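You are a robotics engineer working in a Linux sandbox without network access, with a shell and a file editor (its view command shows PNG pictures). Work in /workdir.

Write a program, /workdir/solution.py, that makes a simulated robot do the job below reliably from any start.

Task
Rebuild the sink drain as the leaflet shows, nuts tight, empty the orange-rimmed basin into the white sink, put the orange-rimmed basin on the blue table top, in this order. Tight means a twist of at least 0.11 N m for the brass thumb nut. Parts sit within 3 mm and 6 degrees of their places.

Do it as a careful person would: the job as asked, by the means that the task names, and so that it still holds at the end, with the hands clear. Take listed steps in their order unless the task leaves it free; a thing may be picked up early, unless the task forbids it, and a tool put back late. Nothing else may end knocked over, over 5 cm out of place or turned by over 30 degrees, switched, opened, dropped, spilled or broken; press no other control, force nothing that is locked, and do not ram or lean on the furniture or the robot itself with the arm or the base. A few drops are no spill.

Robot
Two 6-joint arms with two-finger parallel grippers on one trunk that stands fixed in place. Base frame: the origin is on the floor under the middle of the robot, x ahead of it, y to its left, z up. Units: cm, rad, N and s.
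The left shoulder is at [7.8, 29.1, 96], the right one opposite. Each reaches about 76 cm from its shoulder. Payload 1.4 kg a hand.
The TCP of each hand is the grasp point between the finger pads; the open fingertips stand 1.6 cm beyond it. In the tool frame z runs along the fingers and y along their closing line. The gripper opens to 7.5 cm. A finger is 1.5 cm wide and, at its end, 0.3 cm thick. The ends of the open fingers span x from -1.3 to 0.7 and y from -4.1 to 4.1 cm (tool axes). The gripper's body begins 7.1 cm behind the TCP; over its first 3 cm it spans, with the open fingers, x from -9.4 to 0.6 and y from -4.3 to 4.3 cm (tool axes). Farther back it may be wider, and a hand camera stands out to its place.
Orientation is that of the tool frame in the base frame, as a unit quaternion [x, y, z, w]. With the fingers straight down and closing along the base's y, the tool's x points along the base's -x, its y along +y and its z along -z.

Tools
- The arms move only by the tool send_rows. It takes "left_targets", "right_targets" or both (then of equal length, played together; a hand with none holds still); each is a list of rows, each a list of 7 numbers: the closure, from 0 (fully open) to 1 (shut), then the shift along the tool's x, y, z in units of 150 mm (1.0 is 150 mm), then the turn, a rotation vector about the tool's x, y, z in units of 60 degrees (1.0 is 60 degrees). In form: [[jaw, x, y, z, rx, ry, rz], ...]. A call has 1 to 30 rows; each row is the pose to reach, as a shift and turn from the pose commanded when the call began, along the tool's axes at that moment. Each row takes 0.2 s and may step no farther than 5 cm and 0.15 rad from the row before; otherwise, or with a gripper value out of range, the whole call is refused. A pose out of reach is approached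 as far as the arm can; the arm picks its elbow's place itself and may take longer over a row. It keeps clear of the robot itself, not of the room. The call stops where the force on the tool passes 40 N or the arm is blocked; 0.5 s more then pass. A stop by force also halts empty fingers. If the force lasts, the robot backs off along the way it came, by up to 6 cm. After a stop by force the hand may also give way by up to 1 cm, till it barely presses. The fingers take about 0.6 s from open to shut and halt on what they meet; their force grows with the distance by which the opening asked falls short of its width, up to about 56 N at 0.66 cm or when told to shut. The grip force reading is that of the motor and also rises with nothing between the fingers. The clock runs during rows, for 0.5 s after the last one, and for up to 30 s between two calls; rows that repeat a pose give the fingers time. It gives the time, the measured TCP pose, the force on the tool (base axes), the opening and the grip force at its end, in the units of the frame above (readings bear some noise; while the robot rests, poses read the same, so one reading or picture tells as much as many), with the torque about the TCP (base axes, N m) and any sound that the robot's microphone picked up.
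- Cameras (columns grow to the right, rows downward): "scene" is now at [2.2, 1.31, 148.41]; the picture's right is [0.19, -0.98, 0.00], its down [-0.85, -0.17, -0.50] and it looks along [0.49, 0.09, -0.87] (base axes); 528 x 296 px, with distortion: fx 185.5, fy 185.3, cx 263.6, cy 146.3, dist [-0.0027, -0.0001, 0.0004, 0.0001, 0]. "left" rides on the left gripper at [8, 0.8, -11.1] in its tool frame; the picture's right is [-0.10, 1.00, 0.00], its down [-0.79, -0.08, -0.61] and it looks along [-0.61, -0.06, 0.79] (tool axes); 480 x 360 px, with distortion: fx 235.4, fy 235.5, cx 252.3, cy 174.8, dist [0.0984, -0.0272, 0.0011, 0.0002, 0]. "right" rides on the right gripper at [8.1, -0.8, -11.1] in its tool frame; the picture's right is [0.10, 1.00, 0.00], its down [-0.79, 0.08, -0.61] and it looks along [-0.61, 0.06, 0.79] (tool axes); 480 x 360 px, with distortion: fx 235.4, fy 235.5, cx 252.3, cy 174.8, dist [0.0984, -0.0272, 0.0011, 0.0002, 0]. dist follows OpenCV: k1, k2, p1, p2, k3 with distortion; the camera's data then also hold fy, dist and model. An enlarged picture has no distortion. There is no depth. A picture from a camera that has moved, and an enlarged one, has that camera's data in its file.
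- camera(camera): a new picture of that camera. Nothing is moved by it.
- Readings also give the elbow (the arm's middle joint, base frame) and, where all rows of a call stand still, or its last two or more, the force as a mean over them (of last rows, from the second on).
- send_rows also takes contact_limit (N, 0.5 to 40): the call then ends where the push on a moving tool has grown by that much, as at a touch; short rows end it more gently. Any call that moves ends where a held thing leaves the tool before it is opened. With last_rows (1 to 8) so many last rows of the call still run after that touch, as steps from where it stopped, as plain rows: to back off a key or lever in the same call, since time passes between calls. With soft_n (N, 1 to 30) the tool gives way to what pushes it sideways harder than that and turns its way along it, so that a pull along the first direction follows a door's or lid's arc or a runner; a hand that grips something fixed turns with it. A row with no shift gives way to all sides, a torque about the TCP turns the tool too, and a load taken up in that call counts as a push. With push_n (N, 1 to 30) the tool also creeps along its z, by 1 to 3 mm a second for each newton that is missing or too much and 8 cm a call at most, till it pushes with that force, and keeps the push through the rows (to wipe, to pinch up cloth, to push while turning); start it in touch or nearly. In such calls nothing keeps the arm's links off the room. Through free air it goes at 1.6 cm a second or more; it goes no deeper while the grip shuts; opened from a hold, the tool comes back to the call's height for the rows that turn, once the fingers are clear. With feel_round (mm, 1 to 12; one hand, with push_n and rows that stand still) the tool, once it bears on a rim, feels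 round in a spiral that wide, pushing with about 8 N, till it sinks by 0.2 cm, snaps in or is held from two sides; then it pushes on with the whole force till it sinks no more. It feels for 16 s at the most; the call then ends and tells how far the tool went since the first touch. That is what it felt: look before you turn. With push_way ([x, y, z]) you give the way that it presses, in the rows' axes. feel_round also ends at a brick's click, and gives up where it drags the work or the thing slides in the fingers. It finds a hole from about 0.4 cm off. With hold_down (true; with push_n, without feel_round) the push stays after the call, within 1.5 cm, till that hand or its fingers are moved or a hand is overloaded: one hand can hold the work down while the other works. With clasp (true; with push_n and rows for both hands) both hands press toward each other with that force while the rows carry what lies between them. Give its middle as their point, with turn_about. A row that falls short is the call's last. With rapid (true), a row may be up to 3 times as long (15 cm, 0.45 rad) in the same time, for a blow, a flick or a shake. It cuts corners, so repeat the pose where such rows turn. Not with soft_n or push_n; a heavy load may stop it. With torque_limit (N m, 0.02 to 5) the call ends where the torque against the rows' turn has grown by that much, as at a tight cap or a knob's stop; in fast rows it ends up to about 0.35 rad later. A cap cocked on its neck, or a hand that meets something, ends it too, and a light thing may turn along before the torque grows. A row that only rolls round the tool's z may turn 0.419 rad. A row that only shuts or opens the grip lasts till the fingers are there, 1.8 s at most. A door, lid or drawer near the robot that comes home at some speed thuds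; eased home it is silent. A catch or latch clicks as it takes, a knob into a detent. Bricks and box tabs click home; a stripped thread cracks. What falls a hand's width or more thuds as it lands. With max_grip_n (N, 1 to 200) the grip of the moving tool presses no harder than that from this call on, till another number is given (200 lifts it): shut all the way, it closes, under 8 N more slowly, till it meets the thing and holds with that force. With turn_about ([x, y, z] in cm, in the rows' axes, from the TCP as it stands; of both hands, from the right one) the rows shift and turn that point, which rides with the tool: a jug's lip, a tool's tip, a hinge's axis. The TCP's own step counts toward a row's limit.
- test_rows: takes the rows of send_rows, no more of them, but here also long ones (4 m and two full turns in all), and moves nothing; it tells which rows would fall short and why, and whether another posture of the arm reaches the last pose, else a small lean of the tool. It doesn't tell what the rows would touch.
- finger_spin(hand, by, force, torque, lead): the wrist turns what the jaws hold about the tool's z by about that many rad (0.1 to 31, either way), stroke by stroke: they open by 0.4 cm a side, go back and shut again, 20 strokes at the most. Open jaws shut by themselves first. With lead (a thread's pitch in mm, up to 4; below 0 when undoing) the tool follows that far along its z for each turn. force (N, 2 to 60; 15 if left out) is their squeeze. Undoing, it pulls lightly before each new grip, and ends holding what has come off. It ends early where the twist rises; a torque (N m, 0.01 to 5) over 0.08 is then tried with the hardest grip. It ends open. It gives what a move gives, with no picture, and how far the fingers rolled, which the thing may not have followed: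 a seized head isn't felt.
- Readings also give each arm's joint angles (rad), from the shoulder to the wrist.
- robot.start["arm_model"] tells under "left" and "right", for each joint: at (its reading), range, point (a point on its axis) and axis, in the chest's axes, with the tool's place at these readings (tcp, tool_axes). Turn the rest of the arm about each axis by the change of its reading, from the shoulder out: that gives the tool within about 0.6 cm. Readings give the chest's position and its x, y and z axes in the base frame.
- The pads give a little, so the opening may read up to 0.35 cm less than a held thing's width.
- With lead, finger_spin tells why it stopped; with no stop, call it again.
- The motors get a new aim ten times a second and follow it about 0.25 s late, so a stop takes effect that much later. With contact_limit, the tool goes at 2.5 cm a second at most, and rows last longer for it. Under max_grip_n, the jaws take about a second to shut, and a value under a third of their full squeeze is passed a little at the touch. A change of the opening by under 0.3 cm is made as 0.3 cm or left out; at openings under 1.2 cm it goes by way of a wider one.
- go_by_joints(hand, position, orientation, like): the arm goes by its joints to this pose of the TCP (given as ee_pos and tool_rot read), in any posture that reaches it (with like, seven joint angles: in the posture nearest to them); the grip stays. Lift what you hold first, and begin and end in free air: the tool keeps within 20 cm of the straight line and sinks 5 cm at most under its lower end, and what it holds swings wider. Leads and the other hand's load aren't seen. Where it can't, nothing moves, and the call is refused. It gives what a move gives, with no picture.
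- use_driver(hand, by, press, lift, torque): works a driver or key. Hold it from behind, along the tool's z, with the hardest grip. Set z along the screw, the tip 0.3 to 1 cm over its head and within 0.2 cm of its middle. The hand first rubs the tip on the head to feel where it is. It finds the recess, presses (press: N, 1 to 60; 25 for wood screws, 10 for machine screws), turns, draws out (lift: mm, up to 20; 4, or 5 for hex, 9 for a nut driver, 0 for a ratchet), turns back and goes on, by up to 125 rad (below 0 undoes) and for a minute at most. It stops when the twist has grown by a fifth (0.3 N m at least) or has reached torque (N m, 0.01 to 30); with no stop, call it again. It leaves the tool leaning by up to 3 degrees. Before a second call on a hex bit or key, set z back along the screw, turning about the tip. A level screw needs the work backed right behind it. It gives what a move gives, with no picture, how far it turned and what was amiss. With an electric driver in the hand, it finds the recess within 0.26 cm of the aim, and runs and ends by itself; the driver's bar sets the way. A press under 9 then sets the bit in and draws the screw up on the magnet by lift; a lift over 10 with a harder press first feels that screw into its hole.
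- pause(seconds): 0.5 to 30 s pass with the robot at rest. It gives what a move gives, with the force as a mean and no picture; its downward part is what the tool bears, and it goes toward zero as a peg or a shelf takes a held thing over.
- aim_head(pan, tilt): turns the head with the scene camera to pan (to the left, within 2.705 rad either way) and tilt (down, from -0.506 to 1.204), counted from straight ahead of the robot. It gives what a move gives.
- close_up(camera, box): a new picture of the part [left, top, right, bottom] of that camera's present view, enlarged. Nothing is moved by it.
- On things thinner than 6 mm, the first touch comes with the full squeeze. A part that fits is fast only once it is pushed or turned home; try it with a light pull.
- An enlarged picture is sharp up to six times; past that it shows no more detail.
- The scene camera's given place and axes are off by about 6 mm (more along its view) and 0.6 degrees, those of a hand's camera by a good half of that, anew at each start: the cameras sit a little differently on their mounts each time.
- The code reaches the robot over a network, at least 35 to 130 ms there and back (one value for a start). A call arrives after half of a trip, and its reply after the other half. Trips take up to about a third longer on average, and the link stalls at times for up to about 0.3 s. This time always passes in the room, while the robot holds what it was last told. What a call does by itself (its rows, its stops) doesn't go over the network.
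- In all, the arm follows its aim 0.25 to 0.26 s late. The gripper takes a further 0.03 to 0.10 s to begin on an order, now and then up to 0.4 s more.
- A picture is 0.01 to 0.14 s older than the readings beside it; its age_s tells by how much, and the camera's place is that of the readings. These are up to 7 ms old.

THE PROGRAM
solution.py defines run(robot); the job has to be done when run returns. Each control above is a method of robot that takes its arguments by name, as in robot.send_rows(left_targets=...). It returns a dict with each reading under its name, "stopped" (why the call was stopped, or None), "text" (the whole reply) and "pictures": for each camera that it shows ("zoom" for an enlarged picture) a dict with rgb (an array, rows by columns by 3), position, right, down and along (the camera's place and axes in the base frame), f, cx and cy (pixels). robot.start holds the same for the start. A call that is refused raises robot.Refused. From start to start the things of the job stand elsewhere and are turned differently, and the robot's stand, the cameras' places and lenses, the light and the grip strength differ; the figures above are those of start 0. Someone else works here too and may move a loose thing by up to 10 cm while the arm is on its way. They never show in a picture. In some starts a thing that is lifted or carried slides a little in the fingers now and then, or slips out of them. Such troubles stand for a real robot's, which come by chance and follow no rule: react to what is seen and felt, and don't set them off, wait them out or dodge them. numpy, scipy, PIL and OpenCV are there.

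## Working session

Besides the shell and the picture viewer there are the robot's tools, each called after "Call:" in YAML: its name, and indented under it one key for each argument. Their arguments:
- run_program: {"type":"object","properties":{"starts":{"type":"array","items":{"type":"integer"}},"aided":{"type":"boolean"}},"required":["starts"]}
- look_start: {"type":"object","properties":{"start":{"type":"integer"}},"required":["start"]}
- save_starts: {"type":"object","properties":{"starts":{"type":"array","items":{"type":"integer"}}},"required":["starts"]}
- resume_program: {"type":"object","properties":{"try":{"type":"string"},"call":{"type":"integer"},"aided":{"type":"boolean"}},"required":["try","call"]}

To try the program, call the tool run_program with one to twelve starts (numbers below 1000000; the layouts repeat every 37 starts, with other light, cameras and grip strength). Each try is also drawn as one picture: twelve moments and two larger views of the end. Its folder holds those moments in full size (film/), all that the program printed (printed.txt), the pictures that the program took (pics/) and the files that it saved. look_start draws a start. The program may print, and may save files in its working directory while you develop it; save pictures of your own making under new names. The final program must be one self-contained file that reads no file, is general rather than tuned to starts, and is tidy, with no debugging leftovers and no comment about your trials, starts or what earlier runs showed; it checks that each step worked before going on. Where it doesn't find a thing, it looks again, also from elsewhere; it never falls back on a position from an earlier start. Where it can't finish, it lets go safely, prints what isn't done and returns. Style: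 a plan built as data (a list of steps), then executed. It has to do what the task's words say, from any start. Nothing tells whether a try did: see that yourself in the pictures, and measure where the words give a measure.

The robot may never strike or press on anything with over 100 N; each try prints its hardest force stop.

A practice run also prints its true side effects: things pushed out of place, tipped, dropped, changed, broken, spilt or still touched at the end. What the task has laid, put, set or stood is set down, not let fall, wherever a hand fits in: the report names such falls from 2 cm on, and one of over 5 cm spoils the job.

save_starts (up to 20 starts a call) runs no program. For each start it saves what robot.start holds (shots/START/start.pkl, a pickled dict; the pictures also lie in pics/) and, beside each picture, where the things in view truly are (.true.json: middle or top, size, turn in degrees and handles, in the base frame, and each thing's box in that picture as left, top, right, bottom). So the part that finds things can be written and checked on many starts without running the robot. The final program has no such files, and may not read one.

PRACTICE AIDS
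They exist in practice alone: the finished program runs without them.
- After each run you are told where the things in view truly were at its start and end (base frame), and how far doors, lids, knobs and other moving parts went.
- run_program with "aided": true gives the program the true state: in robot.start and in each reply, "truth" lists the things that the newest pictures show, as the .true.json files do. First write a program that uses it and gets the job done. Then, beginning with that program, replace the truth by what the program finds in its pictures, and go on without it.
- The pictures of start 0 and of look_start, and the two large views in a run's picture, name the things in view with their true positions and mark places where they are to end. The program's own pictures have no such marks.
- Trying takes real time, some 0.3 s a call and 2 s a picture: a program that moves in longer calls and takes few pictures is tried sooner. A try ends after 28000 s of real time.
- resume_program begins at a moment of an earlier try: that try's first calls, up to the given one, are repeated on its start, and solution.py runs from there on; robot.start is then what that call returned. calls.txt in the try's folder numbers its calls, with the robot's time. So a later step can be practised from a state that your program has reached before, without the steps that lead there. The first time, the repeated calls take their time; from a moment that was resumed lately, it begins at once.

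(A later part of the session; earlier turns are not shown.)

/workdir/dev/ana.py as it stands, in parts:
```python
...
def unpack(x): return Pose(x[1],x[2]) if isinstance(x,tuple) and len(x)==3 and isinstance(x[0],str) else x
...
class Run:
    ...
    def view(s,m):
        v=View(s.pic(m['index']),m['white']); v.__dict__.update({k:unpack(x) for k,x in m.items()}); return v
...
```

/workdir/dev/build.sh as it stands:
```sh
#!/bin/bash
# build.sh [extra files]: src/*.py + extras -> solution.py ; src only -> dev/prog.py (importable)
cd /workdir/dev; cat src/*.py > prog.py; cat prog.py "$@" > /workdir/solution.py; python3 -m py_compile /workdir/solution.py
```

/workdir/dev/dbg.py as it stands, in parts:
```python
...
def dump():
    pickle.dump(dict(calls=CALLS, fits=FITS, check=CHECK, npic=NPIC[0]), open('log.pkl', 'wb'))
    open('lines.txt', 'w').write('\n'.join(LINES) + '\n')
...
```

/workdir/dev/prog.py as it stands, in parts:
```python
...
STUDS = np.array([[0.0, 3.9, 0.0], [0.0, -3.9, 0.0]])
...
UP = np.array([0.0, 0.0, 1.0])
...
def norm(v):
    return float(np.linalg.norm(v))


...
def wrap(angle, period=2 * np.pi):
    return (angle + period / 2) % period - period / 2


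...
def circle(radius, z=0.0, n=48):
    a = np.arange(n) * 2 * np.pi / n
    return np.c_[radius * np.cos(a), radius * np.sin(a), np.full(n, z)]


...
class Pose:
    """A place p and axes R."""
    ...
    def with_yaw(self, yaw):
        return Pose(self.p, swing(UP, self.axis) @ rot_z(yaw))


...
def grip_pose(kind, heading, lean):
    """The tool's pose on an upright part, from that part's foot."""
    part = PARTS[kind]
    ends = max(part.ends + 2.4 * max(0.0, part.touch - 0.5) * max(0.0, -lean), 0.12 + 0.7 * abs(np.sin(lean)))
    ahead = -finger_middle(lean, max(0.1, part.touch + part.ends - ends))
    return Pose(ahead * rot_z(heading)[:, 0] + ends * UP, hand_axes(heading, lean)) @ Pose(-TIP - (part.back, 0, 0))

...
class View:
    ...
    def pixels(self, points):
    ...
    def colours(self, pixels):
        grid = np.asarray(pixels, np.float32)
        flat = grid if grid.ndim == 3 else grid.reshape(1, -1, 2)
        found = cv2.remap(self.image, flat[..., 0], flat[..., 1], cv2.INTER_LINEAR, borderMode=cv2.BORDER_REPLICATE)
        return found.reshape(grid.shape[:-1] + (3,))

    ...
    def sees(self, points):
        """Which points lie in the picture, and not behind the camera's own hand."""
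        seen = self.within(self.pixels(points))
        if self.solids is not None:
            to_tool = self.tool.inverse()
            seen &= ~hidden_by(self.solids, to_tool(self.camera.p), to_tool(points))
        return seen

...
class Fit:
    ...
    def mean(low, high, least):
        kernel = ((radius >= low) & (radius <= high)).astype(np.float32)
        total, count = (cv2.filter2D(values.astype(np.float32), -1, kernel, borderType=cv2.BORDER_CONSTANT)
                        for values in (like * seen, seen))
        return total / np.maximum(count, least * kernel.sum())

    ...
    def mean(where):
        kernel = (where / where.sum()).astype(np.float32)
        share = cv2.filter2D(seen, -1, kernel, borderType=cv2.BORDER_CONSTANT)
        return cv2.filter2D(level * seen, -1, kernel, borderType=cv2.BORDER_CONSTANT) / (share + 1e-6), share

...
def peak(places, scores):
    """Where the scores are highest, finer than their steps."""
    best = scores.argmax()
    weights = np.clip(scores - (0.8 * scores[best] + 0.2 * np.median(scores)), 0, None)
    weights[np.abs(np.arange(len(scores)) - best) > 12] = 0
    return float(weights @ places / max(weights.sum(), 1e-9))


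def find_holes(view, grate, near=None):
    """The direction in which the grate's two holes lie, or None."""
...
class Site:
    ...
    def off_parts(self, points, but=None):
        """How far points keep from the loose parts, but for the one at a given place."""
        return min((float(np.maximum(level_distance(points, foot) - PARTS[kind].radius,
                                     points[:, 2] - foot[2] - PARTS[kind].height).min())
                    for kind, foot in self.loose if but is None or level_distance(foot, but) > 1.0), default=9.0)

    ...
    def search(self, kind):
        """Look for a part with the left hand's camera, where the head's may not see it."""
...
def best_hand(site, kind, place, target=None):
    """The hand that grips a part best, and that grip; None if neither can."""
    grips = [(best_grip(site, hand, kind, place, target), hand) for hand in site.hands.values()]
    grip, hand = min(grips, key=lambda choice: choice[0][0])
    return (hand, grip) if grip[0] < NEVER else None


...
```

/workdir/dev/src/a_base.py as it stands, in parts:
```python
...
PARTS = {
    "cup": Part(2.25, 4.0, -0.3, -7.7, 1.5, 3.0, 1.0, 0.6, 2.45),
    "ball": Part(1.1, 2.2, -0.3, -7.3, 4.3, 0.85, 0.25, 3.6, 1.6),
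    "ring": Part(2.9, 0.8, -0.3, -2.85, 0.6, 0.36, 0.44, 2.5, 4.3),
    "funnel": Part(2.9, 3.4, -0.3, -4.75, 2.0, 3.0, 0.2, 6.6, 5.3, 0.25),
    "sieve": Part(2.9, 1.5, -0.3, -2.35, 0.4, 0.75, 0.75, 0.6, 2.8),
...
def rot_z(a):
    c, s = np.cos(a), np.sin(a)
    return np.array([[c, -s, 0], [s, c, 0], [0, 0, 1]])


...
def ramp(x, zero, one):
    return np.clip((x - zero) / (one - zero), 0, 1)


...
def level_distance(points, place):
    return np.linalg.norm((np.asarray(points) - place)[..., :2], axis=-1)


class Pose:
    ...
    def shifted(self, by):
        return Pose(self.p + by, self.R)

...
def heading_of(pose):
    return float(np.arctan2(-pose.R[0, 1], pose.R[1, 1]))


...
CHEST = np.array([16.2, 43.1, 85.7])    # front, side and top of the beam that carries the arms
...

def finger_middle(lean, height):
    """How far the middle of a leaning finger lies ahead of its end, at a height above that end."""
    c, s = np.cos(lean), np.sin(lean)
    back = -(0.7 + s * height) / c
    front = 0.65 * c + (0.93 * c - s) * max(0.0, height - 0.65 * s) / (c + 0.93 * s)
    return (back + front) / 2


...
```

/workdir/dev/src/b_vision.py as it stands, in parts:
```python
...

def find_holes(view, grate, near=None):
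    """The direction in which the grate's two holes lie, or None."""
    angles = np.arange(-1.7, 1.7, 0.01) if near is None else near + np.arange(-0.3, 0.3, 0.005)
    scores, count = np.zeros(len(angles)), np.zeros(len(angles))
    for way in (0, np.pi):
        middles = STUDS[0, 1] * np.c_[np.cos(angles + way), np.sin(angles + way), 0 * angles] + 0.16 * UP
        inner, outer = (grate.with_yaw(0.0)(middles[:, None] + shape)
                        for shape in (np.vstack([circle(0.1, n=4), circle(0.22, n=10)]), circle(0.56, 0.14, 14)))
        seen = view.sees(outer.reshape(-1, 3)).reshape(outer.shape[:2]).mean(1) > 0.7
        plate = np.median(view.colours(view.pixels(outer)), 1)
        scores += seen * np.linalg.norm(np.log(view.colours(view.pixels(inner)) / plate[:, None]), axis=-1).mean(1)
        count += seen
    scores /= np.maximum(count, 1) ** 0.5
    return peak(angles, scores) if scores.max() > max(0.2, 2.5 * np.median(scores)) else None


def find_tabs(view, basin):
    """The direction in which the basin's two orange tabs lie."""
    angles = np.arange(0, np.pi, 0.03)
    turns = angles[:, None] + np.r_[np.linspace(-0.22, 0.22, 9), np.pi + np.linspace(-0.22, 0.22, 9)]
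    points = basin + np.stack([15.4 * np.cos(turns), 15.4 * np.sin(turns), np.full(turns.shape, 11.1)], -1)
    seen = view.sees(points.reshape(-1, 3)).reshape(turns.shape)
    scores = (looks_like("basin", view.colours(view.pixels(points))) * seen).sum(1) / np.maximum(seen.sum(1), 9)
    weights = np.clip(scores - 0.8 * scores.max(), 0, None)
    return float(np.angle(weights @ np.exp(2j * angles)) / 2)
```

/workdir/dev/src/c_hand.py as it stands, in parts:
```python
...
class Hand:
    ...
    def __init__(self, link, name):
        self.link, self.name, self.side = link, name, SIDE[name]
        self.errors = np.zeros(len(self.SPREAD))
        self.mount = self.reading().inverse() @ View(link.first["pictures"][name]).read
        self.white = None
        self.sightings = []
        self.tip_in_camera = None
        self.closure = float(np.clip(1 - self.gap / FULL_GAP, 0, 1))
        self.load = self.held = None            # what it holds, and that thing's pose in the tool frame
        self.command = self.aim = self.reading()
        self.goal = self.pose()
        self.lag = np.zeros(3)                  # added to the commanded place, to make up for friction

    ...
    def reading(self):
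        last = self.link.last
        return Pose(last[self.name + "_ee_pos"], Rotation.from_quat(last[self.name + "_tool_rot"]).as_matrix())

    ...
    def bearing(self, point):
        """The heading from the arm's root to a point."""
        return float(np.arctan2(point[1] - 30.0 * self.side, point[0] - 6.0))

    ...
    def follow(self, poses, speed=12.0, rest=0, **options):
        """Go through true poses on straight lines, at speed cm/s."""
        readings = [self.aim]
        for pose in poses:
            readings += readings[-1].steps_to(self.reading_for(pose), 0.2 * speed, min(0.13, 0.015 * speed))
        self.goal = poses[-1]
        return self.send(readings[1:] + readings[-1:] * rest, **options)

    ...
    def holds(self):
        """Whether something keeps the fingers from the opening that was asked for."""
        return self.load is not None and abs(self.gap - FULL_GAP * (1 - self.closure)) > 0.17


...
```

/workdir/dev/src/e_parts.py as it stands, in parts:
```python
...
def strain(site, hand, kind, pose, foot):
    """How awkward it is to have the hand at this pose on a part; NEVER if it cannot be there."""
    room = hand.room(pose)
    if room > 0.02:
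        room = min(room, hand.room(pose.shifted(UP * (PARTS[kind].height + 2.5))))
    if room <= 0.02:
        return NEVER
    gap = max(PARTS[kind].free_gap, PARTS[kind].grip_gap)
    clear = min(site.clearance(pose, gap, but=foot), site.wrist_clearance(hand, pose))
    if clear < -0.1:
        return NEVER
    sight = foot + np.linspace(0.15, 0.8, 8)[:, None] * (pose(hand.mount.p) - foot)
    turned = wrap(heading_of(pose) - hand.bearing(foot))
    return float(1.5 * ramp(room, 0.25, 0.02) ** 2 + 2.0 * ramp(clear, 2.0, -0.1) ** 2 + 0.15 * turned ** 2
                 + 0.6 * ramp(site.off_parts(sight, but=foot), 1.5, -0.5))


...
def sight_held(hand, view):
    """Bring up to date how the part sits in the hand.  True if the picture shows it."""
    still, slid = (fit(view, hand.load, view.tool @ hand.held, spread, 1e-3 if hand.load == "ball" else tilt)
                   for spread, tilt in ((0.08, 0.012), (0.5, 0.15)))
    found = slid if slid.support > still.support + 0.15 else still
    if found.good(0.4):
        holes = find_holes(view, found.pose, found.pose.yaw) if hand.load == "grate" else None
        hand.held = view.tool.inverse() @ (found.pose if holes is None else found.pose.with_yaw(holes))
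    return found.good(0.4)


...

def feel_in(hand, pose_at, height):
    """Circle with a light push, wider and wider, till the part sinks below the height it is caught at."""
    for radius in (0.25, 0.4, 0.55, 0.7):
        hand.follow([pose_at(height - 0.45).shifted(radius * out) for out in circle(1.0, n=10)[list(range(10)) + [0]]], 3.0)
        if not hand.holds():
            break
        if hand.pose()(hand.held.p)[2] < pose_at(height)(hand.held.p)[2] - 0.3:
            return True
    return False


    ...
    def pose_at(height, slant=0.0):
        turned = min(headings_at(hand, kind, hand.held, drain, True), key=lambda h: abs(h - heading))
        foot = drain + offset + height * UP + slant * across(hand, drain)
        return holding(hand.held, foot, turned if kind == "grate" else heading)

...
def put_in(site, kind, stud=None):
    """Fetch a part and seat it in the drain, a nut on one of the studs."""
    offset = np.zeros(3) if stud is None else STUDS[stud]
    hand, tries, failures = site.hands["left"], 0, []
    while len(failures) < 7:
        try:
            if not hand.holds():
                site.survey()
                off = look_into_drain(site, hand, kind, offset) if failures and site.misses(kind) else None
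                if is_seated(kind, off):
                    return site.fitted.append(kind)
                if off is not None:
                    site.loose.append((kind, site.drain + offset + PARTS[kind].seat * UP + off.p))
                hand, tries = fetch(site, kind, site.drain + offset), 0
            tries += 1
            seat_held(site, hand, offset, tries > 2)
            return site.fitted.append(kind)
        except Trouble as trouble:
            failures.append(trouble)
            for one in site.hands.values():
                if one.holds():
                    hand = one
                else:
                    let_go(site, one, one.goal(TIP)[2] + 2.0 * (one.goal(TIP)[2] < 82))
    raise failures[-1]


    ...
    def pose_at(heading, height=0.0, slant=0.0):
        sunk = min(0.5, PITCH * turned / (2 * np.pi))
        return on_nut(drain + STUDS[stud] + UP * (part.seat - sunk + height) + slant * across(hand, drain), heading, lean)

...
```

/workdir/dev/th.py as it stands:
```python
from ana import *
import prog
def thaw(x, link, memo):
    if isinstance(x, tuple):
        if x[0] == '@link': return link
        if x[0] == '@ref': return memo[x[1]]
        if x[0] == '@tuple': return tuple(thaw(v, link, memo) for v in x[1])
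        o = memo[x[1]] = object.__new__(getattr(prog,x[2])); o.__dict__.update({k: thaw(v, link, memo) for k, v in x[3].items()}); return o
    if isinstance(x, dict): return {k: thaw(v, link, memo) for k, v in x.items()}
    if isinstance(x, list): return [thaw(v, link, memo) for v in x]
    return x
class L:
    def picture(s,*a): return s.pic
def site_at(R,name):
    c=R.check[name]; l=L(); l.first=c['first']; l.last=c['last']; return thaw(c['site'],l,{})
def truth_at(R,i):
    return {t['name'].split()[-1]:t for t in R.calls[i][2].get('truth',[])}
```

View /workdir/m.png

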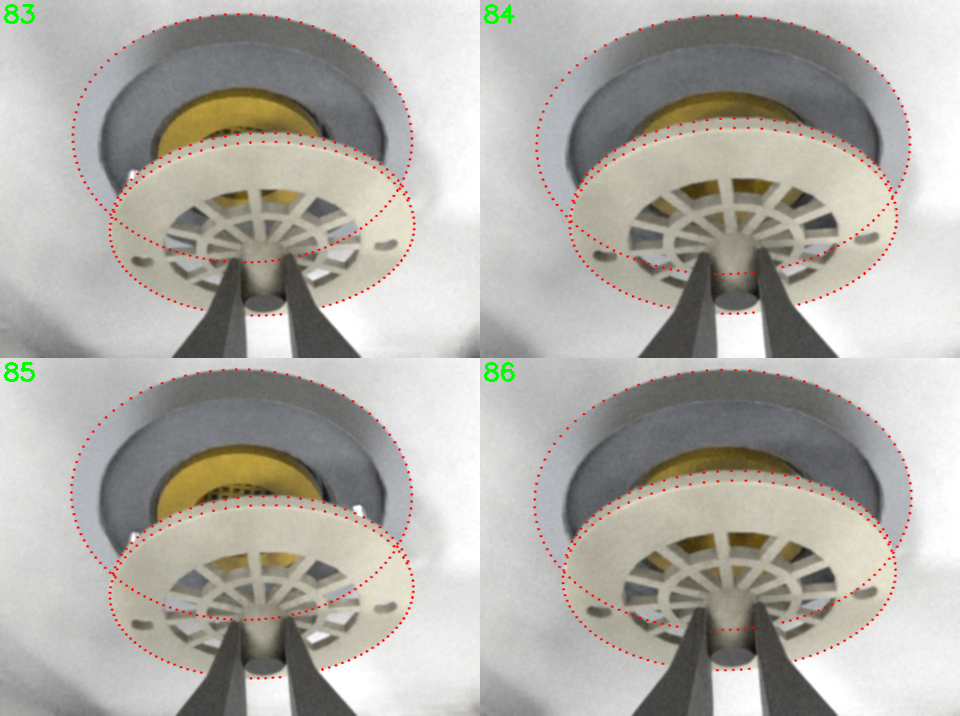

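```bash
cd /workdir/dev && cat > g10.py <<'E'
from th import *
import glob,re
data=[]
for d in sorted(glob.glob('/workdir/runs/03[019]_*')+glob.glob('/workdir/runs/04[013]_*')):
    m=re.search(r'(\d+)_start(\d+)',d)
    try: R=Run('%d.%s'%(int(m.group(1)),m.group(2)))
    except Exception as e: continue
    seen={}
    for f in R.fits:
        if f['kind']=='grate' and f['support']>0.6 and f['seen']>0.3 and f['view'].get('joints') is not None:
            if f['view']['index'] not in seen or f['support']>seen[f['view']['index']]['support']+0.15: seen[f['view']['index']]=f
    for i,f in seen.items():
        T=None
        for c in (f['call']-1,f['call']-2):
            T=T or truth_at(R,c).get('grate')
        if T is None: continue
        v=R.view(f['view']); v.raw=None; v.image=v.image.astype(np.float16)
        data.append((m.group(0),i,v,unpack(f['pose']),T['yaw'],T['centre']))
pickle.dump(data,open('/tmp/grates.pkl','wb')); print(len(data))
E
python3 g10.py; cat > g11.py <<'E'
from th import *
data=pickle.load(open('/tmp/grates.pkl','rb'))
def new(view, grate, near=None, r=(0.29,0.47), ret=False):
    angles = np.arange(-1.7, 1.7, 0.01) if near is None else near + np.arange(-0.3, 0.3, 0.005)
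    scores, count = np.zeros(len(angles)), np.zeros(len(angles))
    for way in (0, np.pi):
        middles = STUDS[0, 1] * np.c_[np.cos(angles + way), np.sin(angles + way), 0 * angles] + 0.3 * UP
        inner, outer = (grate.with_yaw(0.0)(middles[:, None] + circle(radius, n=16)) for radius in r)
        seen = view.sees(outer.reshape(-1, 3)).reshape(outer.shape[:2]).mean(1) > 0.7
        plate = np.median(view.colours(view.pixels(outer)), 1)[:, None]
        a, b = (np.tanh(np.linalg.norm(np.log(view.colours(view.pixels(p)) / plate), axis=-1) / 0.2).mean(1) for p in (inner, outer))
        scores += seen * (a - b); count += seen
    scores /= np.maximum(count, 1) ** 0.5
    if ret: return angles,scores
    return peak(angles, scores), scores.max()
rows=[]
for name,i,v,pose,yaw,c in data:
    v.image=v.image.astype(np.float32)
    o=find_holes(v,pose); n,s=new(v,pose); a,sc=new(v,pose,ret=True)
    e=lambda x: np.nan if x is None else np.degrees(wrap(x-np.radians(yaw),np.pi))
    rows.append((name,i,c[2],e(o),e(n),s,sc[np.abs(wrap(a-n,np.pi))>0.2].max()))
A=np.array([r[2:] for r in rows])
for nm,k in (('table',A[:,0]>74),('low',A[:,0]<74)):
    print(nm,k.sum(),'old none',np.isnan(A[k,1]).sum(),'old |e|',np.nanpercentile(np.abs(A[k,1]),[50,80,90,97,100]),'new',np.percentile(np.abs(A[k,2]),[50,80,90,97,100]),'score',np.percentile(A[k,3],[0,5,20,50]),'2nd',np.percentile(A[k,4],[50,90,100]))
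for r in rows:
    if abs(r[4])>1.6 or r[5]<0.35: print(r[0],r[1],np.array(r[2:]))
E
python3 g11.py
```

```text
140
table 59 old none 0 old |e| [0.31 0.69 0.93 1.1  2.23] new [0.37 0.6  0.64 0.81 1.33] score [0.72 0.84 0.95 1.16] 2nd [0.05 0.1  0.16]
low 81 old none 0 old |e| [ 1.35  2.5   3.74 33.45 74.63] new [0.36 0.79 1.2  1.52 2.39] score [0.49 0.58 0.62 0.79] 2nd [0.05 0.08 0.28]
043_start8 89 [70.8  -2.34 -2.3   0.69  0.08]
043_start8 90 [69.6  -2.2  -2.39  0.67  0.07]
```

```bash
cd /workdir/dev && python3 - <<'E'
def sub(f,a,b,n=1):
    s=open(f).read(); assert s.count(a)>=1,(f,a); open(f,'w').write(s.replace(a,b) if n==0 else s.replace(a,b,n))
f='src/b_vision.py'
s=open(f).read(); i=s.index('def find_holes'); j=s.index('def find_tabs')
s=s[:i]+'''def find_holes(view, grate):
    """The direction in which the grate's two holes lie, or None."""
    angles = np.arange(-1.7, 1.7, 0.01)
    scores, count = np.zeros(len(angles)), np.zeros(len(angles))
    for way in (0, np.pi):
        middles = STUDS[0, 1] * np.c_[np.cos(angles + way), np.sin(angles + way), 0 * angles] + 0.3 * UP
        rims = [grate.with_yaw(0.0)(middles[:, None] + circle(radius, n=16)) for radius in (0.29, 0.47)]
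        seen = view.sees(rims[1].reshape(-1, 3)).reshape(len(angles), -1).mean(1) > 0.7
        colours = np.log([view.colours(view.pixels(rim)) for rim in rims])
        inner, outer = np.tanh(np.linalg.norm(colours - np.median(colours[1], 1)[:, None], axis=-1) / 0.2).mean(2)
        scores += seen * (inner - outer)
        count += seen
    scores /= np.maximum(count, 1) ** 0.5
    return peak(angles, scores) if scores.max() > 0.35 else None


'''+s[j:]
open(f,'w').write(s)
f='src/e_parts.py'
sub(f,'find_holes(view, found.pose, found.pose.yaw) if','find_holes(view, found.pose) if')
sub(f,'''    sight = foot + np.linspace(0.15, 0.8, 8)[:, None] * (pose(hand.mount.p) - foot)
    turned = wrap(heading_of(pose) - hand.bearing(foot))
    return float(1.5 * ramp(room, 0.25, 0.02) ** 2 + 2.0 * ramp(clear, 2.0, -0.1) ** 2 + 0.15 * turned ** 2
                 + 0.6 * ramp(site.off_parts(sight, but=foot), 1.5, -0.5))
''','''    eye = pose(hand.mount.p) + UP
    sight = foot + np.linspace(0.15, 0.8, 8)[:, None] * (eye - foot)
    shown = past_chest(eye, foot) - PARTS[kind].radius
    turned = wrap(heading_of(pose) - hand.bearing(foot))
    again = sum(ramp(abs(wrap(heading_of(pose) - heading_of(past))), 0.8, 0.0)
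                for past in hand.failed if level_distance(past.p, foot) < 6.0)
    return float(1.5 * ramp(room, 0.25, 0.02) ** 2 + 2.0 * ramp(clear, 2.0, -0.1) ** 2 + 0.15 * turned ** 2 + again
                 + 0.6 * ramp(site.off_parts(sight, but=foot), 1.5, -0.5) + 0.5 * max(0.0, 2.5 - shown) ** 2)
''')
sub(f,'''def feel_in(hand, pose_at, height):
    """Circle with a light push, wider and wider, till the part sinks below the height it is caught at."""
    for radius in (0.25, 0.4, 0.55, 0.7):
        hand.follow([pose_at(height - 0.45).shifted(radius * out) for out in circle(1.0, n=10)[list(range(10)) + [0]]], 3.0)
''','''def feel_in(hand, pose_at, height):
    """Circle with a light push, and twist the grate, till the part sinks below the height it is caught at."""
    pressed = pose_at(height - 0.45)
    for radius, twist in ((0.0, 0.09), (0.25, 0.0), (0.4, 0.0), (0.3, 0.07), (0.55, 0.0), (0.7, 0.0)):
        if twist and hand.load != "grate":
            continue
        hand.follow([pressed.turned(rot_z(twist * np.sin(2 * a)), pressed(hand.held.p)).shifted(radius * rot_z(a)[:, 0])
                     for a in np.linspace(0, 2 * np.pi, 17 if twist else 11)], 3.0)
''')
sub(f,'''    hand, tries, failures = site.hands["left"], 0, []
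''','''    hand, tries, failures = site.hands["left"], 0, []
    for one in site.hands.values():
        one.failed = []
''')
sub(f,'''            for one in site.hands.values():
                if one.holds():''','''            for one in site.hands.values():
                one.failed.append(one.goal)
                if one.holds():''')
f='src/c_hand.py'
sub(f,'''        self.command = self.aim = self.reading()
        self.goal = self.pose()
        self.lag''','''        self.failed = []                        # poses at which the work on the present part went wrong
        self.command = self.aim = self.reading()
        self.goal = self.pose()
        self.lag''')
f='src/a_base.py'
sub(f,'''def finger_middle(lean, height):''','''def past_chest(eye, point):
    """How far a point lies beyond what the chest hides from an eye."""
    if eye[0] > CHEST[0] or abs(eye[1] + point[1]) / 2 > CHEST[1] + 3:
        return 9.0
    return float(point[0] - CHEST[0] - (CHEST[0] - eye[0]) * (CHEST[2] - point[2]) / max(eye[2] - CHEST[2], 0.5))


def finger_middle(lean, height):''')
E
./build.sh; ls ../shots | tr '\n' ' '; ls ../shots/9 ../shots/9/pics; python3 -c "
import json,glob
print(json.load(open(glob.glob('/workdir/shots/9/pics/*scene*.true.json')[0])))" | cut -c1-600
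```

```text
0 1 10 11 12 122 13 14 15 159 16 17 18 19 196 2 233 270 3 4 48 5 6 7 8 85 9 ../shots/9:
pics
start.pkl

../shots/9/pics:
000_left.json
000_left.png
000_left.true.json
000_right.json
000_right.png
000_right.true.json
000_scene.json
000_scene.png
000_scene.true.json
{'time_s': 0.0, 'things': [{'name': 'teal trap cup', 'centre': [20.7, 32.9, 76.0], 'size': [4.4, 4.4, 4.0], 'yaw': -152.0, 'tilt': 0, 'foot_top_z': [74.0, 78.0], 'box': [152, 171, 170, 187]}, {'name': 'orange float ball', 'centre': [20.3, 12.1, 75.1], 'size': [2.2, 2.2, 2.2], 'yaw': 147.0, 'tilt': 0, 'foot_top_z': [74.0, 76.2], 'box': [226, 182, 233, 189]}, {'name': 'black seal ring', 'centre': [27.4, 11.5, 74.4], 'size': [5.6, 5.6, 0.8], 'yaw': -89.0, 'tilt': 0, 'foot_top_z': [74.0, 74.8], 'box': [225, 155, 243, 173]}, {'name': 'blue dip funnel', 'centre': [45.1, 24.1, 75.7], 'size': [5.6, 5.
```

```bash
cd /workdir/dev && cat > g12.py <<'E'
from th import *
import json,sys
R=Run('41.1'); site=site_at(R,'3')
for h in site.hands.values(): h.errors[:]=0; h.failed=[]
order=['cup','ball','ring','funnel','sieve','grate','nut']
ext=[]
for s in map(int,sys.argv[1:]):
    T=json.load(open('/workdir/shots/%d/pics/000_scene.true.json'%s))['things']
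    top=[t for t in T if 'table' in t['name']][0]['centre']; site.drain=np.array([top[0]-11,top[1],67.]); site.leaflet=None
    P=[(t['name'].split()[-1],np.r_[t['centre'][:2],74.],np.radians(t['yaw'])) for t in T if t['name'].split()[-1] in order]
    P.sort(key=lambda p:order.index(p[0])); out=[]; n=0
    for k,(kind,foot,yaw) in enumerate(P):
        site.loose=[(a,b) for a,b,_ in P[k:]]
        target=site.drain+(STUDS[n] if kind=='nut' else 0); n+=kind=='nut'
        place=Pose(foot,rot_z(yaw)); c=best_hand(site,kind,place,target); tag=''
        if c is None: c=best_hand(site,kind,place); tag='RELAY'
        if c is None: out.append('%s(%.0f,%.0f) NONE'%(kind,*foot[:2])); continue
        h,(cost,hd,lean)=c; pose=place.with_yaw(0)@grip_pose(kind,hd,lean)
        if cost>1 or tag: out.append('%s(%.0f,%.0f) %s%s c%.1f h%.1f l%.2f show%.1f'%(kind,*foot[:2],tag,h.name[0],cost,hd,lean,past_chest(pose(h.mount.p)+UP,foot)-PARTS[kind].radius))
    print(s,site.drain[:2],len(P),' | '.join(out),flush=True)
E
(python3 g12.py 0 1 2 3 4 5 6 7 8 9 > /tmp/o1 &  python3 g12.py 10 11 12 13 14 15 16 17 18 19 > /tmp/o2; wait); cat /tmp/o1 /tmp/o2
```

```text
Traceback (most recent call last):
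  File "/workdir/dev/g12.py", line 9, in <module>
    top=[t for t in T if 'table' in t['name']][0]['centre']; site.drain=np.array([top[0]-11,top[1],67.]); site.leaflet=None
        ~~~~~~~~~~~~~~~~~~~~~~~~~~~~~~~~~~~~~~~~~^^^^^^^^^^
KeyError: 'centre'
Traceback (most recent call last):
  File "/workdir/dev/g12.py", line 9, in <module>
    top=[t for t in T if 'table' in t['name']][0]['centre']; site.drain=np.array([top[0]-11,top[1],67.]); site.leaflet=None
        ~~~~~~~~~~~~~~~~~~~~~~~~~~~~~~~~~~~~~~~~~^^^^^^^^^^
KeyError: 'centre'
```

```bash
cd /workdir/dev && sed -i "s/\[0\]\['centre'\]; site.drain/[0]['top']; site.drain/" g12.py; (python3 g12.py 0 1 2 3 4 5 6 7 8 9 > /tmp/o1 &  python3 g12.py 10 11 12 13 14 15 16 17 18 19 > /tmp/o2; wait); cat /tmp/o1 /tmp/o2
```

```text
0 [46.9 -5. ] 8 
1 [46.9 -5. ] 8 
2 [51.9 -5. ] 8 
3 [46.9  5. ] 8 
4 [ 51.9 -10. ] 8 cup(56,34) l c1.4 h0.1 l0.60 show6.8
5 [ 46.9 -10. ] 8 ball(27,6) r c1.0 h1.2 l0.30 show7.9
6 [41.9  0. ] 8 ball(24,38) l c1.1 h1.0 l0.00 show7.9
7 [46.9 -5. ] 8 
8 [41.9  0. ] 8 
9 [ 36.9 -10. ] 8 cup(21,33) r c3.8 h1.3 l0.70 show6.8
10 [41.9  5. ] 8 
11 [ 41.9 -10. ] 8 
12 [51.9  5. ] 8 
13 [46.9  5. ] 8 
14 [46.9  0. ] 8 
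15 [41.9 -5. ] 8 nut(42,14) l c1.1 h-1.6 l0.30 show8.1
16 [ 51.9 -10. ] 7 cup(46,28) l c1.4 h-0.1 l0.60 show6.8 | nut(32,8) r c1.1 h1.6 l0.35 show8.1
17 [46.9 -5. ] 8 ball(26,4) r c1.1 h1.8 l0.30 show7.9 | nut(37,14) r c1.1 h1.6 l0.30 show8.1
18 [41.9  5. ] 8 nut(21,38) l c2.3 h0.5 l-0.25 show3.4
19 [ 41.9 -10. ] 8 cup(24,35) l c1.0 h1.7 l0.35 show6.8
```

```bash
cd /workdir && for s in 1 2 8 3 6 12; do echo -n "$s: "; grep -v "fit#" runs/043_start$s/lines.txt | awk '/===== roll the ball/,/===== put in the seal/' | grep "sight_in_drain\|FORCED" | sed 's/.*= P\[ *\([-0-9.]*\) *\([-0-9.]*\).*/(\1,\2)/; s/.*FORCED.*/| F/' | tr '\n' ' '; echo; done; for s in 1 2 8 6 12 3; do echo "== $s"; grep "TROUBLE\|>>\|feel_in =" runs/043_start$s/lines.txt | cut -c1-170 | head -12; done; cd dev; python3 - <<'E'
from th import *
for r,n in (('43.1','funnel'),('43.2','funnel'),('43.3','ring')):
    R=Run(r)
    for i in range(len(R.calls)-1,0,-1):
        t=truth_at(R,i).get(n)
        if t: print(r,n,i,len(R.calls),t['centre'],t['tilt']); break
E
```

```text
1: (-0.12,-0.16) (-0.18,-0.1) (-0.21,-0.07) (0.03,-0.15) | F (-0.23,0.36) (0.03,-0.25) (-0.23,0.) (-0.06,-0.15) | F (-0.57,-0.32) (-0.23,-0.29) (-0.16,0.) 
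2: (0.2,-0.31) (-0.22,0.16) (-0.03,-0.44) (-0.2,0.19) (-0.04,-0.33) (-0.34,-0.08) | F (-0.61,-0.45) (-0.11,-0.56) (-0.23,0.09) (-0.13,-0.08) | F (0.4,-0.27) (0.33,-0.19) (-0.11,-0.11) 
8: (-0.15,-0.45) (-0.06,-0.21) (0.05,-0.01) | F (0.33,0.57) (-0.2,0.09) (-0.22,0.22) (-0.13,0.12) | F (-0.55,0.3) (-0.1,0.25) (-0.11,0.02) 
3: (-0.11,0.23) (-0.25,0.16) (-0.13,0.13) | F (0.22,0.44) (-0.13,0.19) (-0.14,0.1) | F (-0.53,0.45) (-0.15,0.69) (0.04,0.77) (0.29,0.65) (-0.04,0.37) (-0.16,0.02) 
6: (-0.64,0.21) (-0.14,0.12) | F (-0.08,0.63) (0.23,0.47) (0.5,0.26) (-0.12,-0.13) | F (-0.49,-0.26) (-0.02,0.26) (-0.26,0.07) (-0.13,0.04) 
12: (-0.07,-0.03) | F (0.24,-0.25) (0.21,-0.09) (-0.24,0.07) (0.05,0.) | F (-0.15,0.63) (0.39,0.47) (0.28,0.38) (0.3,0.38) (-0.23,0.07) 
== 1
[75 129s p23] < feel_in = True  cup[46.9 -5.  63.4] y-45.0 t2
[561 903s p89]   >> send_rows stopped in row 25 (left hand): the torque grew by the amount asked; the commanded pose is now the measured one
[564 912s p89]   >> send_rows stopped in row 10 (left hand): the torque grew by the amount asked; the commanded pose is now the measured one
[591 950s p95] < feel_in = True  nut[46.9 -8.9 68. ] y-99.0 t0 nut2[46.9 -1.1 67.5] y-43.0 t0
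[647 1176s p97]   >> send_rows stopped in row 25 (right hand): the torque grew by the amount asked; the commanded pose is now the measured one
[650 1185s p97]   >> send_rows stopped in row 11 (right hand): the torque grew by the amount asked; the commanded pose is now the measured one
== 2
[626 1072s p93]   >> send_rows stopped in row 4 (right hand): the torque grew by the amount asked; the commanded pose is now the measured one
[629 1076s p93]   >> send_rows stopped in row 5 (right hand): the torque grew by the amount asked; the commanded pose is now the measured one
[714 1366s p101]   >> send_rows stopped in row 8 (right hand): the torque grew by the amount asked; the commanded pose is now the measured one
[717 1371s p101]   >> send_rows stopped in row 8 (right hand): the torque grew by the amount asked; the commanded pose is now the measured one
== 8
[463 668s p80] < feel_in = False  grate[42.8 -0.8 69. ] y91.0 t1
[464 669s p80] TROUBLE the grate does not go in grate[42.1 -0.3 71.1] y91.0 t1
[478 689s p82] < feel_in = False  grate[42.7 -0.6 69. ] y91.0 t1
[479 690s p82] TROUBLE the grate does not go in grate[42.4 -0.2 71. ] y91.0 t1
[487 701s p83] TROUBLE the grate needs another grip grate[31.9 -6.1 67.9] y79.0 t0
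[519 757s p90] < feel_in = False  grate[42.5 -0.9 69. ] y21.0 t1
[520 758s p90] TROUBLE the grate does not go in grate[42.3 -0.5 70.9] y21.0 t0
[534 778s p92] < feel_in = False  grate[42.7 -0.8 69. ] y21.0 t1
[535 779s p92] TROUBLE the grate does not go in grate[42.2 -0.4 71. ] y21.0 t0
[543 792s p93] TROUBLE the grate needs another grip grate[32.  -6.  67.9] y67.0 t0
[651 1087s p109]   >> send_rows stopped in row 28 (left hand): the torque grew by the amount asked; the commanded pose is now the measured one
[654 1096s p109]   >> send_rows stopped in row 5 (left hand): the torque grew by the amount asked; the commanded pose is now the measured one
== 6
[544 888s p89]   >> send_rows stopped in row 28 (left hand): the torque grew by the amount asked; the commanded pose is now the measured one
[547 898s p89]   >> send_rows stopped in row 6 (left hand): the torque grew by the amount asked; the commanded pose is now the measured one
[624 1147s p97]   >> send_rows stopped in row 27 (left hand): the torque grew by the amount asked; the commanded pose is now the measured one
[627 1156s p97]   >> send_rows stopped in row 5 (left hand): the torque grew by the amount asked; the commanded pose is now the measured one
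== 12
[525 878s p87]   >> send_rows stopped in row 10 (left hand): the torque grew by the amount asked; the commanded pose is now the measured one
[531 904s p87]   >> send_rows stopped in row 29 (left hand): the torque grew by the amount asked; the commanded pose is now the measured one
[534 913s p87]   >> send_rows stopped in row 7 (left hand): the torque grew by the amount asked; the commanded pose is now the measured one
[621 1179s p95]   >> send_rows stopped in row 10 (left hand): the torque grew by the amount asked; the commanded pose is now the measured one
[624 1186s p95]   >> send_rows stopped in row 11 (left hand): the torque grew by the amount asked; the commanded pose is now the measured one
== 3
[46 96s p19] TROUBLE the cup is not where it was seen cup[53.8 39.3 76. ] y-180.0 t0
[508 709s p84] < feel_in = False  grate[47.4  4.5 69. ] y-94.0 t1
[509 710s p84] TROUBLE the grate does not go in grate[46.9  4.9 71. ] y-94.0 t0
[523 729s p86] < feel_in = False  grate[47.8  4.1 69. ] y-94.0 t1
[524 730s p86] TROUBLE the grate does not go in grate[47.2  4.5 71. ] y-94.0 t0
[532 743s p87] TROUBLE the grate needs another grip grate[36.9 -1.  67.9] y-170.0 t0
[564 793s p94] < feel_in = False  grate[47.6  4.3 69. ] y-143.0 t1
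[565 794s p94] TROUBLE the grate does not go in grate[47.3  4.8 71. ] y-143.0 t0
[579 813s p96] < feel_in = False  grate[47.7  4.1 69. ] y-143.0 t1
[580 814s p96] TROUBLE the grate does not go in grate[47.   4.6 71.1] y-143.0 t1
[588 825s p97] TROUBLE the grate needs another grip grate[36.6 -0.8 67.9] y-170.0 t0
[620 876s p104] < feel_in = False  grate[47.7  4.1 69. ] y-94.0 t1
43.1 funnel 700 701 [46.9, -5.1, 64.0] 0
43.2 funnel 769 770 [52.0, -5.1, 64.0] 0
43.3 ring 629 630 [46.8, 4.9, 64.5] 0
```

```bash
cd /workdir && grep -v "fit#" runs/043_start8/lines.txt | awk '/===== put on the grate/,/===== put on the first/' | cut -c1-200 | sed -n '14,52p'; grep -v "fit#" runs/043_start1/lines.txt | sed -n '/^\[6[89] /,/^\[80 /p' | cut -c1-180
```

```text
[442 634s p77] < sight_part L grate P[38.7 44.7 74. ] t0.03 0.30 = P[38.7  44.64 74.04] t0.03  grate[40.  43.8 75.1] y-134.0 t0
[443 635s p77] creep l tip [38.78 44.81 76.6 ] miss [-0.05 -0.08 -0.07] F [-0. -1.  0.] gap 2.96  grate[40.  43.8 75.1] y-134.0 t0
[444 636s p77] creep l tip [38.69 44.69 75.77] miss [0.05 0.05 0.02] F [-0.  0. -0.] gap 2.96  grate[40.  43.8 75.1] y-134.0 t0
[445 637s p77] creep l tip [38.74 44.7  74.96] miss [-0.    0.03  0.08] F [0. 0. 1.] gap 2.96  grate[40.  43.8 75.1] y-134.0 t0
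[446 638s p77] set_gap l 0.60 -> 1.36 44N grate[39.7 43.8 75.1] y-134.0 t0
[448 640s p78] < find_holes p78 P[38.14 44.56 75.75] t0.02 0.78 = 0.79  grate[39.4 43.7 76.7] y-134.0 t0
[448 640s p78] sight_held True p78 moved [-0.14 -0.    0.03] held [38.3  44.64 75.73] ax[ 1. -1.] yaw 45.1 grate[39.4 43.7 76.7] y-134.0 t0
[448 640s p78] < take = L (1.8s) grate[39.4 43.7 76.7] y-134.0 t0
[448 640s p78] > lower_in  L [0. 0. 0.] -1.13 -0.40
[451 650s p78] creep l tip [41.57  1.27 71.36] miss [ 0.   -0.27 -0.11] F [-0.  1.  1.] gap 1.36 held [41.61  1.23 70.46] ax[-0.  -0.3] grate[42.5  0.8 71.3] y91.0 t0
[452 651s p78] creep l tip [41.35  0.89 70.76] miss [ 0.1  -0.04 -0.11] F [-1.  2.  0.] gap 1.36 held [41.38  0.85 69.86] ax[-0.  -0.3] grate[42.3  0.5 70.8] y91.0 t0
[453 651s p79] < find_holes p79 P[41.51  0.72 69.86] t0.00 -1.57 = -1.57  grate[42.3  0.5 70.8] y91.0 t0
[453 651s p79] sight_held True p79 moved [ 0.   -0.01  0.04] held [41.37  0.84 69.83] ax[ 0.4 -0. ] yaw -89.8 grate[42.3  0.5 70.8] y91.0 t0
[453 651s p79] < sight_drain  L p79 [41.13  0.39 67.  ] = [41.06  0.24 66.98]  grate[42.3  0.5 70.8] y91.0 t0
[454 652s p79] creep l tip [41.2   0.64 70.2 ] miss [ 0.07 -0.08 -0.03] F [-0.  0.  0.] gap 1.36 held [41.22  0.59 69.26] ax[ 0.4 -0.1] grate[42.2  0.2 70.2] y91.0 t1
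[455 653s p79] creep l tip [41.04  0.49 69.72] miss [ 0.11 -0.06  0.04] F [-2.  2.  1.] gap 1.36 held [41.07  0.44 68.79] ax[ 0.3 -0.3] grate[42.   0.1 69.7] y91.0 t1
[456 653s p80] < find_holes p80 P[41.21  0.3  68.8 ] t0.01 -1.57 = -1.57  grate[42.   0.1 69.7] y91.0 t1
[456 653s p80] sight_held True p80 moved [ 0.    0.   -0.02] held [41.07  0.45 68.81] ax[ 0.3 -0.4] yaw -89.8 grate[42.   0.1 69.7] y91.0 t1
[456 653s p80] < sight_drain  L p80 [41.06  0.24 66.98] = [41.07  0.21 66.97]  grate[42.   0.1 69.7] y91.0 t1
[457 654s p80] creep l tip [41.02  0.14 69.43] miss [ 0.03  0.12 -0.04] F [-0.  0.  1.] gap 1.36 held [41.05  0.09 68.51] ax[ 0.3 -0.3] grate[42.  -0.3 69.4] y91.0 t1
[458 655s p80] creep l tip [41.17  0.06 69.07] miss [-0.13  0.2  -0.17] F [0. 0. 1.] gap 1.36 held [41.2   0.01 68.15] ax[ 0. -0.] grate[42.1 -0.4 69. ] y90.0 t0
[459 656s p80] creep l tip [41.29  0.13 68.9 ] miss [-0.25  0.14 -1.01] F [-1.  1.  7.] gap 1.36 held [41.32  0.08 67.99] ax[-0.1  0.1] grate[42.2 -0.4 69. ] y91.0 t0
[459 656s p80] > feel_in L f 1.01
[463 668s p80] < feel_in = False  grate[42.8 -0.8 69. ] y91.0 t1
[464 669s p80] TROUBLE the grate does not go in grate[42.1 -0.3 71.1] y91.0 t1
[464 669s p80] > let_go  R 96.40
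[464 669s p80] < let_go = None  grate[42.1 -0.3 71.1] y91.0 t1
[464 669s p80] > lower_in  L [0. 0. 0.] -1.14 -0.40
[466 671s p80] creep l tip [41.58  1.02 71.68] miss [ 0.   -0.01 -0.42] F [ 2. -2. -1.] gap 1.36 held [41.61  0.97 70.77] ax[-0.2 -0.1] grate[42.5  0.6 71.6] y91.0 t0
[467 672s p80] creep l tip [41.5   1.02 70.68] miss [-0.05 -0.16 -0.01] F [0. 0. 0.] gap 1.36 held [41.53  0.97 69.76] ax[ 0. -0.] grate[42.5  0.6 70.7] y91.0 t0
[468 672s p81] < find_holes p81 P[41.63  0.84 69.75] t0.01 -1.57 = -1.57  grate[42.5  0.6 70.7] y91.0 t0
[468 672s p81] sight_held True p81 moved [-0.   -0.01  0.02] held [41.52  0.96 69.74] ax[0.4 0. ] yaw -90.1 grate[42.5  0.6 70.7] y91.0 t0
[468 672s p81] < sight_drain  L p81 [41.13  0.39 67.  ] = [41.07  0.27 67.  ]  grate[42.5  0.6 70.7] y91.0 t0
[469 673s p81] creep l tip [41.26  0.63 70.17] miss [ 0.01 -0.04  0.01] F [0. 0. 0.] gap 1.36 held [41.28  0.58 69.24] ax[ 0.2 -0.1] grate[42.2  0.2 70.2] y91.0 t0
[470 674s p81] creep l tip [41.04  0.54 69.73] miss [ 0.12 -0.08  0.05] F [-1.  0.  0.] gap 1.36 held [41.06  0.48 68.79] ax[ 0.4 -0.3] grate[42.   0.1 69.7] y91.0 t1
[471 674s p82] < find_holes p82 P[41.2   0.37 68.78] t0.01 -1.58 = -1.57  grate[42.   0.1 69.7] y91.0 t1
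[471 674s p82] sight_held True p82 moved [-0.  0. -0.] held [41.06  0.48 68.8 ] ax[ 0.4 -0.3] yaw -89.9 grate[42.   0.1 69.7] y91.0 t1
[471 674s p82] < sight_drain  L p82 [41.07  0.27 67.  ] = [41.08  0.23 66.96]  grate[42.   0.1 69.7] y91.0 t1
[472 675s p82] creep l tip [41.15  0.23 69.42] miss [-0.1   0.07 -0.03] F [-2.  0.  0.] gap 1.36 held [41.18  0.17 68.49] ax[-0.2  0. ] grate[42.1 -0.2 69.4] y91.0 t0
[68 119s p23] creep l tip [48.07 -6.59 70.05] miss [-0.09  0.18 -0.31] F [-1.  0.  0.] gap 2.08 held [48.01 -6.61 66.7 ] ax[-0.2  0.2] cup[46.9 -5.1 68.8] y-45.0 t2
[69 120s p23] creep l tip [48.03 -6.54 69.03] miss [-0.05  0.13 -0.29] F [ 2. -1. -0.] gap 2.08 held [47.96 -6.56 65.68] ax[-0.2  0.2] cup[46.8 -5.1 67.7] y-45.0 t2
[70 121s p23] creep l tip [47.93 -6.47 68.16] miss [ 0.05  0.06 -0.42] F [-1.  1. -0.] gap 2.08 held [47.86 -6.49 64.82] ax[-0.1  0.2] cup[46.7 -5.  66.9] y-45.0 t2
[71 122s p23] creep l tip [47.9  -6.49 67.05] miss [ 0.09  0.08 -0.31] F [ 2. -2. -0.] gap 2.08 held [47.83 -6.51 63.7 ] ax[-0.1  0.2] cup[46.7 -5.  65.7] y-45.0 t2
[72 123s p23] creep l tip [48.04 -6.43 66.16] miss [-0.06  0.02 -0.42] F [-1.  1.  1.] gap 2.08 held [47.97 -6.45 62.81] ax[-0.2  0.2] cup[46.8 -5.  64.9] y-45.0 t2
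[73 124s p23] creep l tip [48.11 -6.42 65.2 ] miss [-0.13  0.01 -0.46] F [-3.  2.  2.] gap 2.08 held [48.05 -6.44 61.85] ax[-0.3  0.2] cup[46.9 -5.  63.9] y-45.0 t2
[73 124s p23] > feel_in L f -5.14
[75 129s p23] < feel_in = True  cup[46.9 -5.  63.4] y-45.0 t2
[76 130s p23] creep l tip [48.15 -6.37 64.18] miss [-0.18 -0.04 -0.28] F [-3.  1.  0.] gap 2.11 held [48.1  -6.4  60.84] ax[-0.4  0.3] cup[46.9 -5.  62.9] y-45.0 t3
[77 131s p23] creep l tip [48.11 -6.45 63.21] miss [-0.15  0.06 -0.31] F [-1.  1.  0.] gap 2.11 held [48.07 -6.49 59.87] ax[-0.5  0.4] cup[46.9 -5.  61.9] y-45.0 t3
[78 132s p23] creep l tip [48.09 -6.49 63.24] miss [-0.13  0.09 -0.5 ] F [0. 0. 1.] gap 2.11 held [48.05 -6.52 59.9 ] ax[-0.5  0.3] cup[46.9 -5.  61.9] y-45.0 t3
[78 132s p23] < lower_in = None  cup[46.9 -5.  61.9] y-45.0 t3
[78 132s p23] > let_go  L 73.00
[79 133s p23] set_gap l 0.60 -> 0.59 0N cup[46.9 -5.  61.3] y-43.0 t0
[80 136s p23] < let_go = None  cup[46.9 -5.  61.3] y-43.0 t0
```

```bash
cd /workdir/dev && cat > g13.py <<'E'
import glob,re,sys
import numpy as np
np.set_printoptions(precision=2,suppress=True,linewidth=200)
def vec(s): return np.array(s.split(),float)
rows=[]
for f in sorted(sum([glob.glob('/workdir/runs/%s_*/lines.txt'%r) for r in sys.argv[1:]],[])):
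    L=[l for l in open(f) if 'fit#' not in l]
    import pickle
    T=pickle.load(open(f.replace('lines.txt','log.pkl'),'rb'))['calls']
    top=next((t['top'] for c in T for t in c[2].get('truth',[]) if 'table' in t['name']),None)
    if top is None: continue
    drain=np.array([top[0]-11,top[1]])
    for k,l in enumerate(L):
        m=re.search(r'> lower_in +(\w) \[([^\]]*)\]',l)
        if not m: continue
        off=vec(m.group(2))[:2]; side=1 if m.group(1)=='L' else -1; tgt=drain+off
        rad=tgt-[6,30*side]; rad/=np.linalg.norm(rad); B=np.array([rad,[-rad[1],rad[0]]])
        steps=[]; feel=0
        for l2 in L[k+1:]:
            if 'feel_in L' in l2 or 'feel_in R' in l2: feel=1
            if '< lower_in' in l2 or 'TROUBLE' in l2: break
            m2=re.search(r'creep . tip.*miss \[([^\]]*)\].*ax\[[^\]]*\] (.*)',l2)
            if m2:
                P=[(n,vec(v)) for n,v in re.findall(r'(\w+)\[([^\]]*)\]',m2.group(2))]
                if not P: continue
                n,p=min(P,key=lambda x:np.linalg.norm(x[1][:2]-tgt))
                steps.append((n.rstrip('2'),-B@vec(m2.group(1))[:2],B@(p[:2]-tgt)))
        if len(steps)>=6: rows.append((f[14:26],steps[0][0],m.group(1),feel,steps[4][1],steps[5][1],steps[5][2]))
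for kind in ('cup','ring','funnel','sieve','grate','nut'):
    for h in 'LR':
        r=[x for x in rows if x[1]==kind and x[2]==h]
        if r:
            a,b,c=(np.array([x[i] for x in r]) for i in (4,5,6))
            print(kind,h,len(r),'feel',sum(x[3] for x in r),'ctl4',a.mean(0),a.std(0),'ctl5',b.mean(0),b.std(0),'perc',(c-b).mean(0),(c-b).std(0),'true',c.mean(0),c.std(0))
for x in rows:
    if x[1]=='grate': print(x[0],x[2],x[3],x[4],x[5],x[6])
E
python3 g13.py 039 041 043
```

```text
cup L 19 feel 1 ctl4 [-0.03  0.02] [0.13 0.05] ctl5 [ 0.01 -0.04] [0.07 0.05] perc [-0.09 -0.04] [0.1  0.04] true [-0.07 -0.07] [0.12 0.07]
cup R 4 feel 0 ctl4 [-0.1  0. ] [0.09 0.01] ctl5 [-0.13  0.02] [0.07 0.05] perc [-0.2  -0.01] [0.09 0.06] true [-0.34  0.01] [0.13 0.07]
ring L 12 feel 0 ctl4 [-0.04 -0.03] [0.07 0.06] ctl5 [-0.04 -0.02] [0.08 0.05] perc [-0.04 -0.03] [0.1  0.07] true [-0.09 -0.06] [0.1  0.07]
ring R 3 feel 0 ctl4 [ 0.02 -0.03] [0.06 0.07] ctl5 [-0.04 -0.05] [0.09 0.04] perc [-0.15 -0.14] [0.02 0.06] true [-0.19 -0.19] [0.07 0.03]
funnel L 13 feel 0 ctl4 [-0.02  0.01] [0.09 0.04] ctl5 [0.01 0.01] [0.09 0.08] perc [ 0.06 -0.07] [0.09 0.12] true [ 0.06 -0.06] [0.16 0.08]
sieve L 13 feel 0 ctl4 [-0.02 -0.01] [0.09 0.04] ctl5 [-0.01 -0.02] [0.1  0.03] perc [ 0.01 -0.03] [0.11 0.07] true [-0.   -0.04] [0.14 0.06]
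sieve R 1 feel 0 ctl4 [ 0.13 -0.02] [0. 0.] ctl5 [0.07 0.  ] [0. 0.] perc [-0.07 -0.  ] [0. 0.] true [0. 0.] [0. 0.]
grate L 21 feel 9 ctl4 [ 0.01 -0.02] [0.11 0.06] ctl5 [ 0.03 -0.02] [0.07 0.07] perc [ 0.03 -0.06] [0.11 0.09] true [ 0.06 -0.08] [0.15 0.08]
nut L 25 feel 7 ctl4 [ 0.01 -0.01] [0.09 0.04] ctl5 [ 0.02 -0.03] [0.12 0.04] perc [ 0.02 -0.04] [0.16 0.12] true [ 0.04 -0.07] [0.25 0.11]
nut R 1 feel 0 ctl4 [-0.13 -0.03] [0. 0.] ctl5 [ 0.01 -0.06] [0. 0.] perc [-0.01  0.06] [0. 0.] true [0. 0.] [0. 0.]
039_start0/l L 0 [-0.08 -0.  ] [-0.    0.04] [-0.07  0.08]
041_start10/ L 0 [-0.07 -0.11] [ 0.05 -0.02] [ 0.06 -0.08]
041_start13/ L 0 [-0.02  0.05] [0.08 0.  ] [ 0.14 -0.03]
041_start4/l L 0 [0.07 0.02] [0.   0.15] [-0.08 -0.07]
041_start5/l L 0 [ 0.15 -0.05] [-0.01 -0.06] [-0.14 -0.14]
041_start7/l L 0 [-0.1  -0.07] [-0.02 -0.13] [-0.15 -0.13]
041_start8/l L 0 [ 0.01 -0.06] [-0.1  -0.12] [ 0.06 -0.08]
043_start1/l L 0 [ 0.07 -0.1 ] [-0.02 -0.06] [ 0.07 -0.08]
043_start12/ L 0 [-0.07 -0.12] [ 0.01 -0.12] [-0.04 -0.14]
043_start2/l L 0 [-0.06  0.03] [-0.03  0.03] [-0.08 -0.06]
043_start3/l L 1 [0.15 0.04] [0.03 0.08] [0. 0.]
043_start3/l L 1 [-0.12  0.1 ] [-0.03 -0.04] [-0.03 -0.14]
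043_start3/l L 1 [0.04 0.05] [ 0.13 -0.04] [ 0.19 -0.12]
043_start3/l L 1 [-0.24  0.03] [0.03 0.02] [0.09 0.05]
043_start3/l L 1 [ 0.01 -0.03] [ 0.01 -0.01] [ 0.05 -0.09]
043_start6/l L 0 [ 0.03 -0.02] [-0.01 -0.01] [-0.14  0.01]
043_start8/l L 1 [ 0.05 -0.11] [ 0.23 -0.07] [ 0.41 -0.18]
043_start8/l L 1 [0.12 0.01] [ 0.12 -0.03] [ 0.28 -0.03]
043_start8/l L 1 [-0.01 -0.08] [0.09 0.06] [ 0.33 -0.24]
043_start8/l L 1 [-0.07 -0.09] [-0.01 -0.06] [ 0.19 -0.23]
043_start8/l L 0 [0.24 0.03] [ 0.05 -0.05] [ 0.14 -0.01]
```

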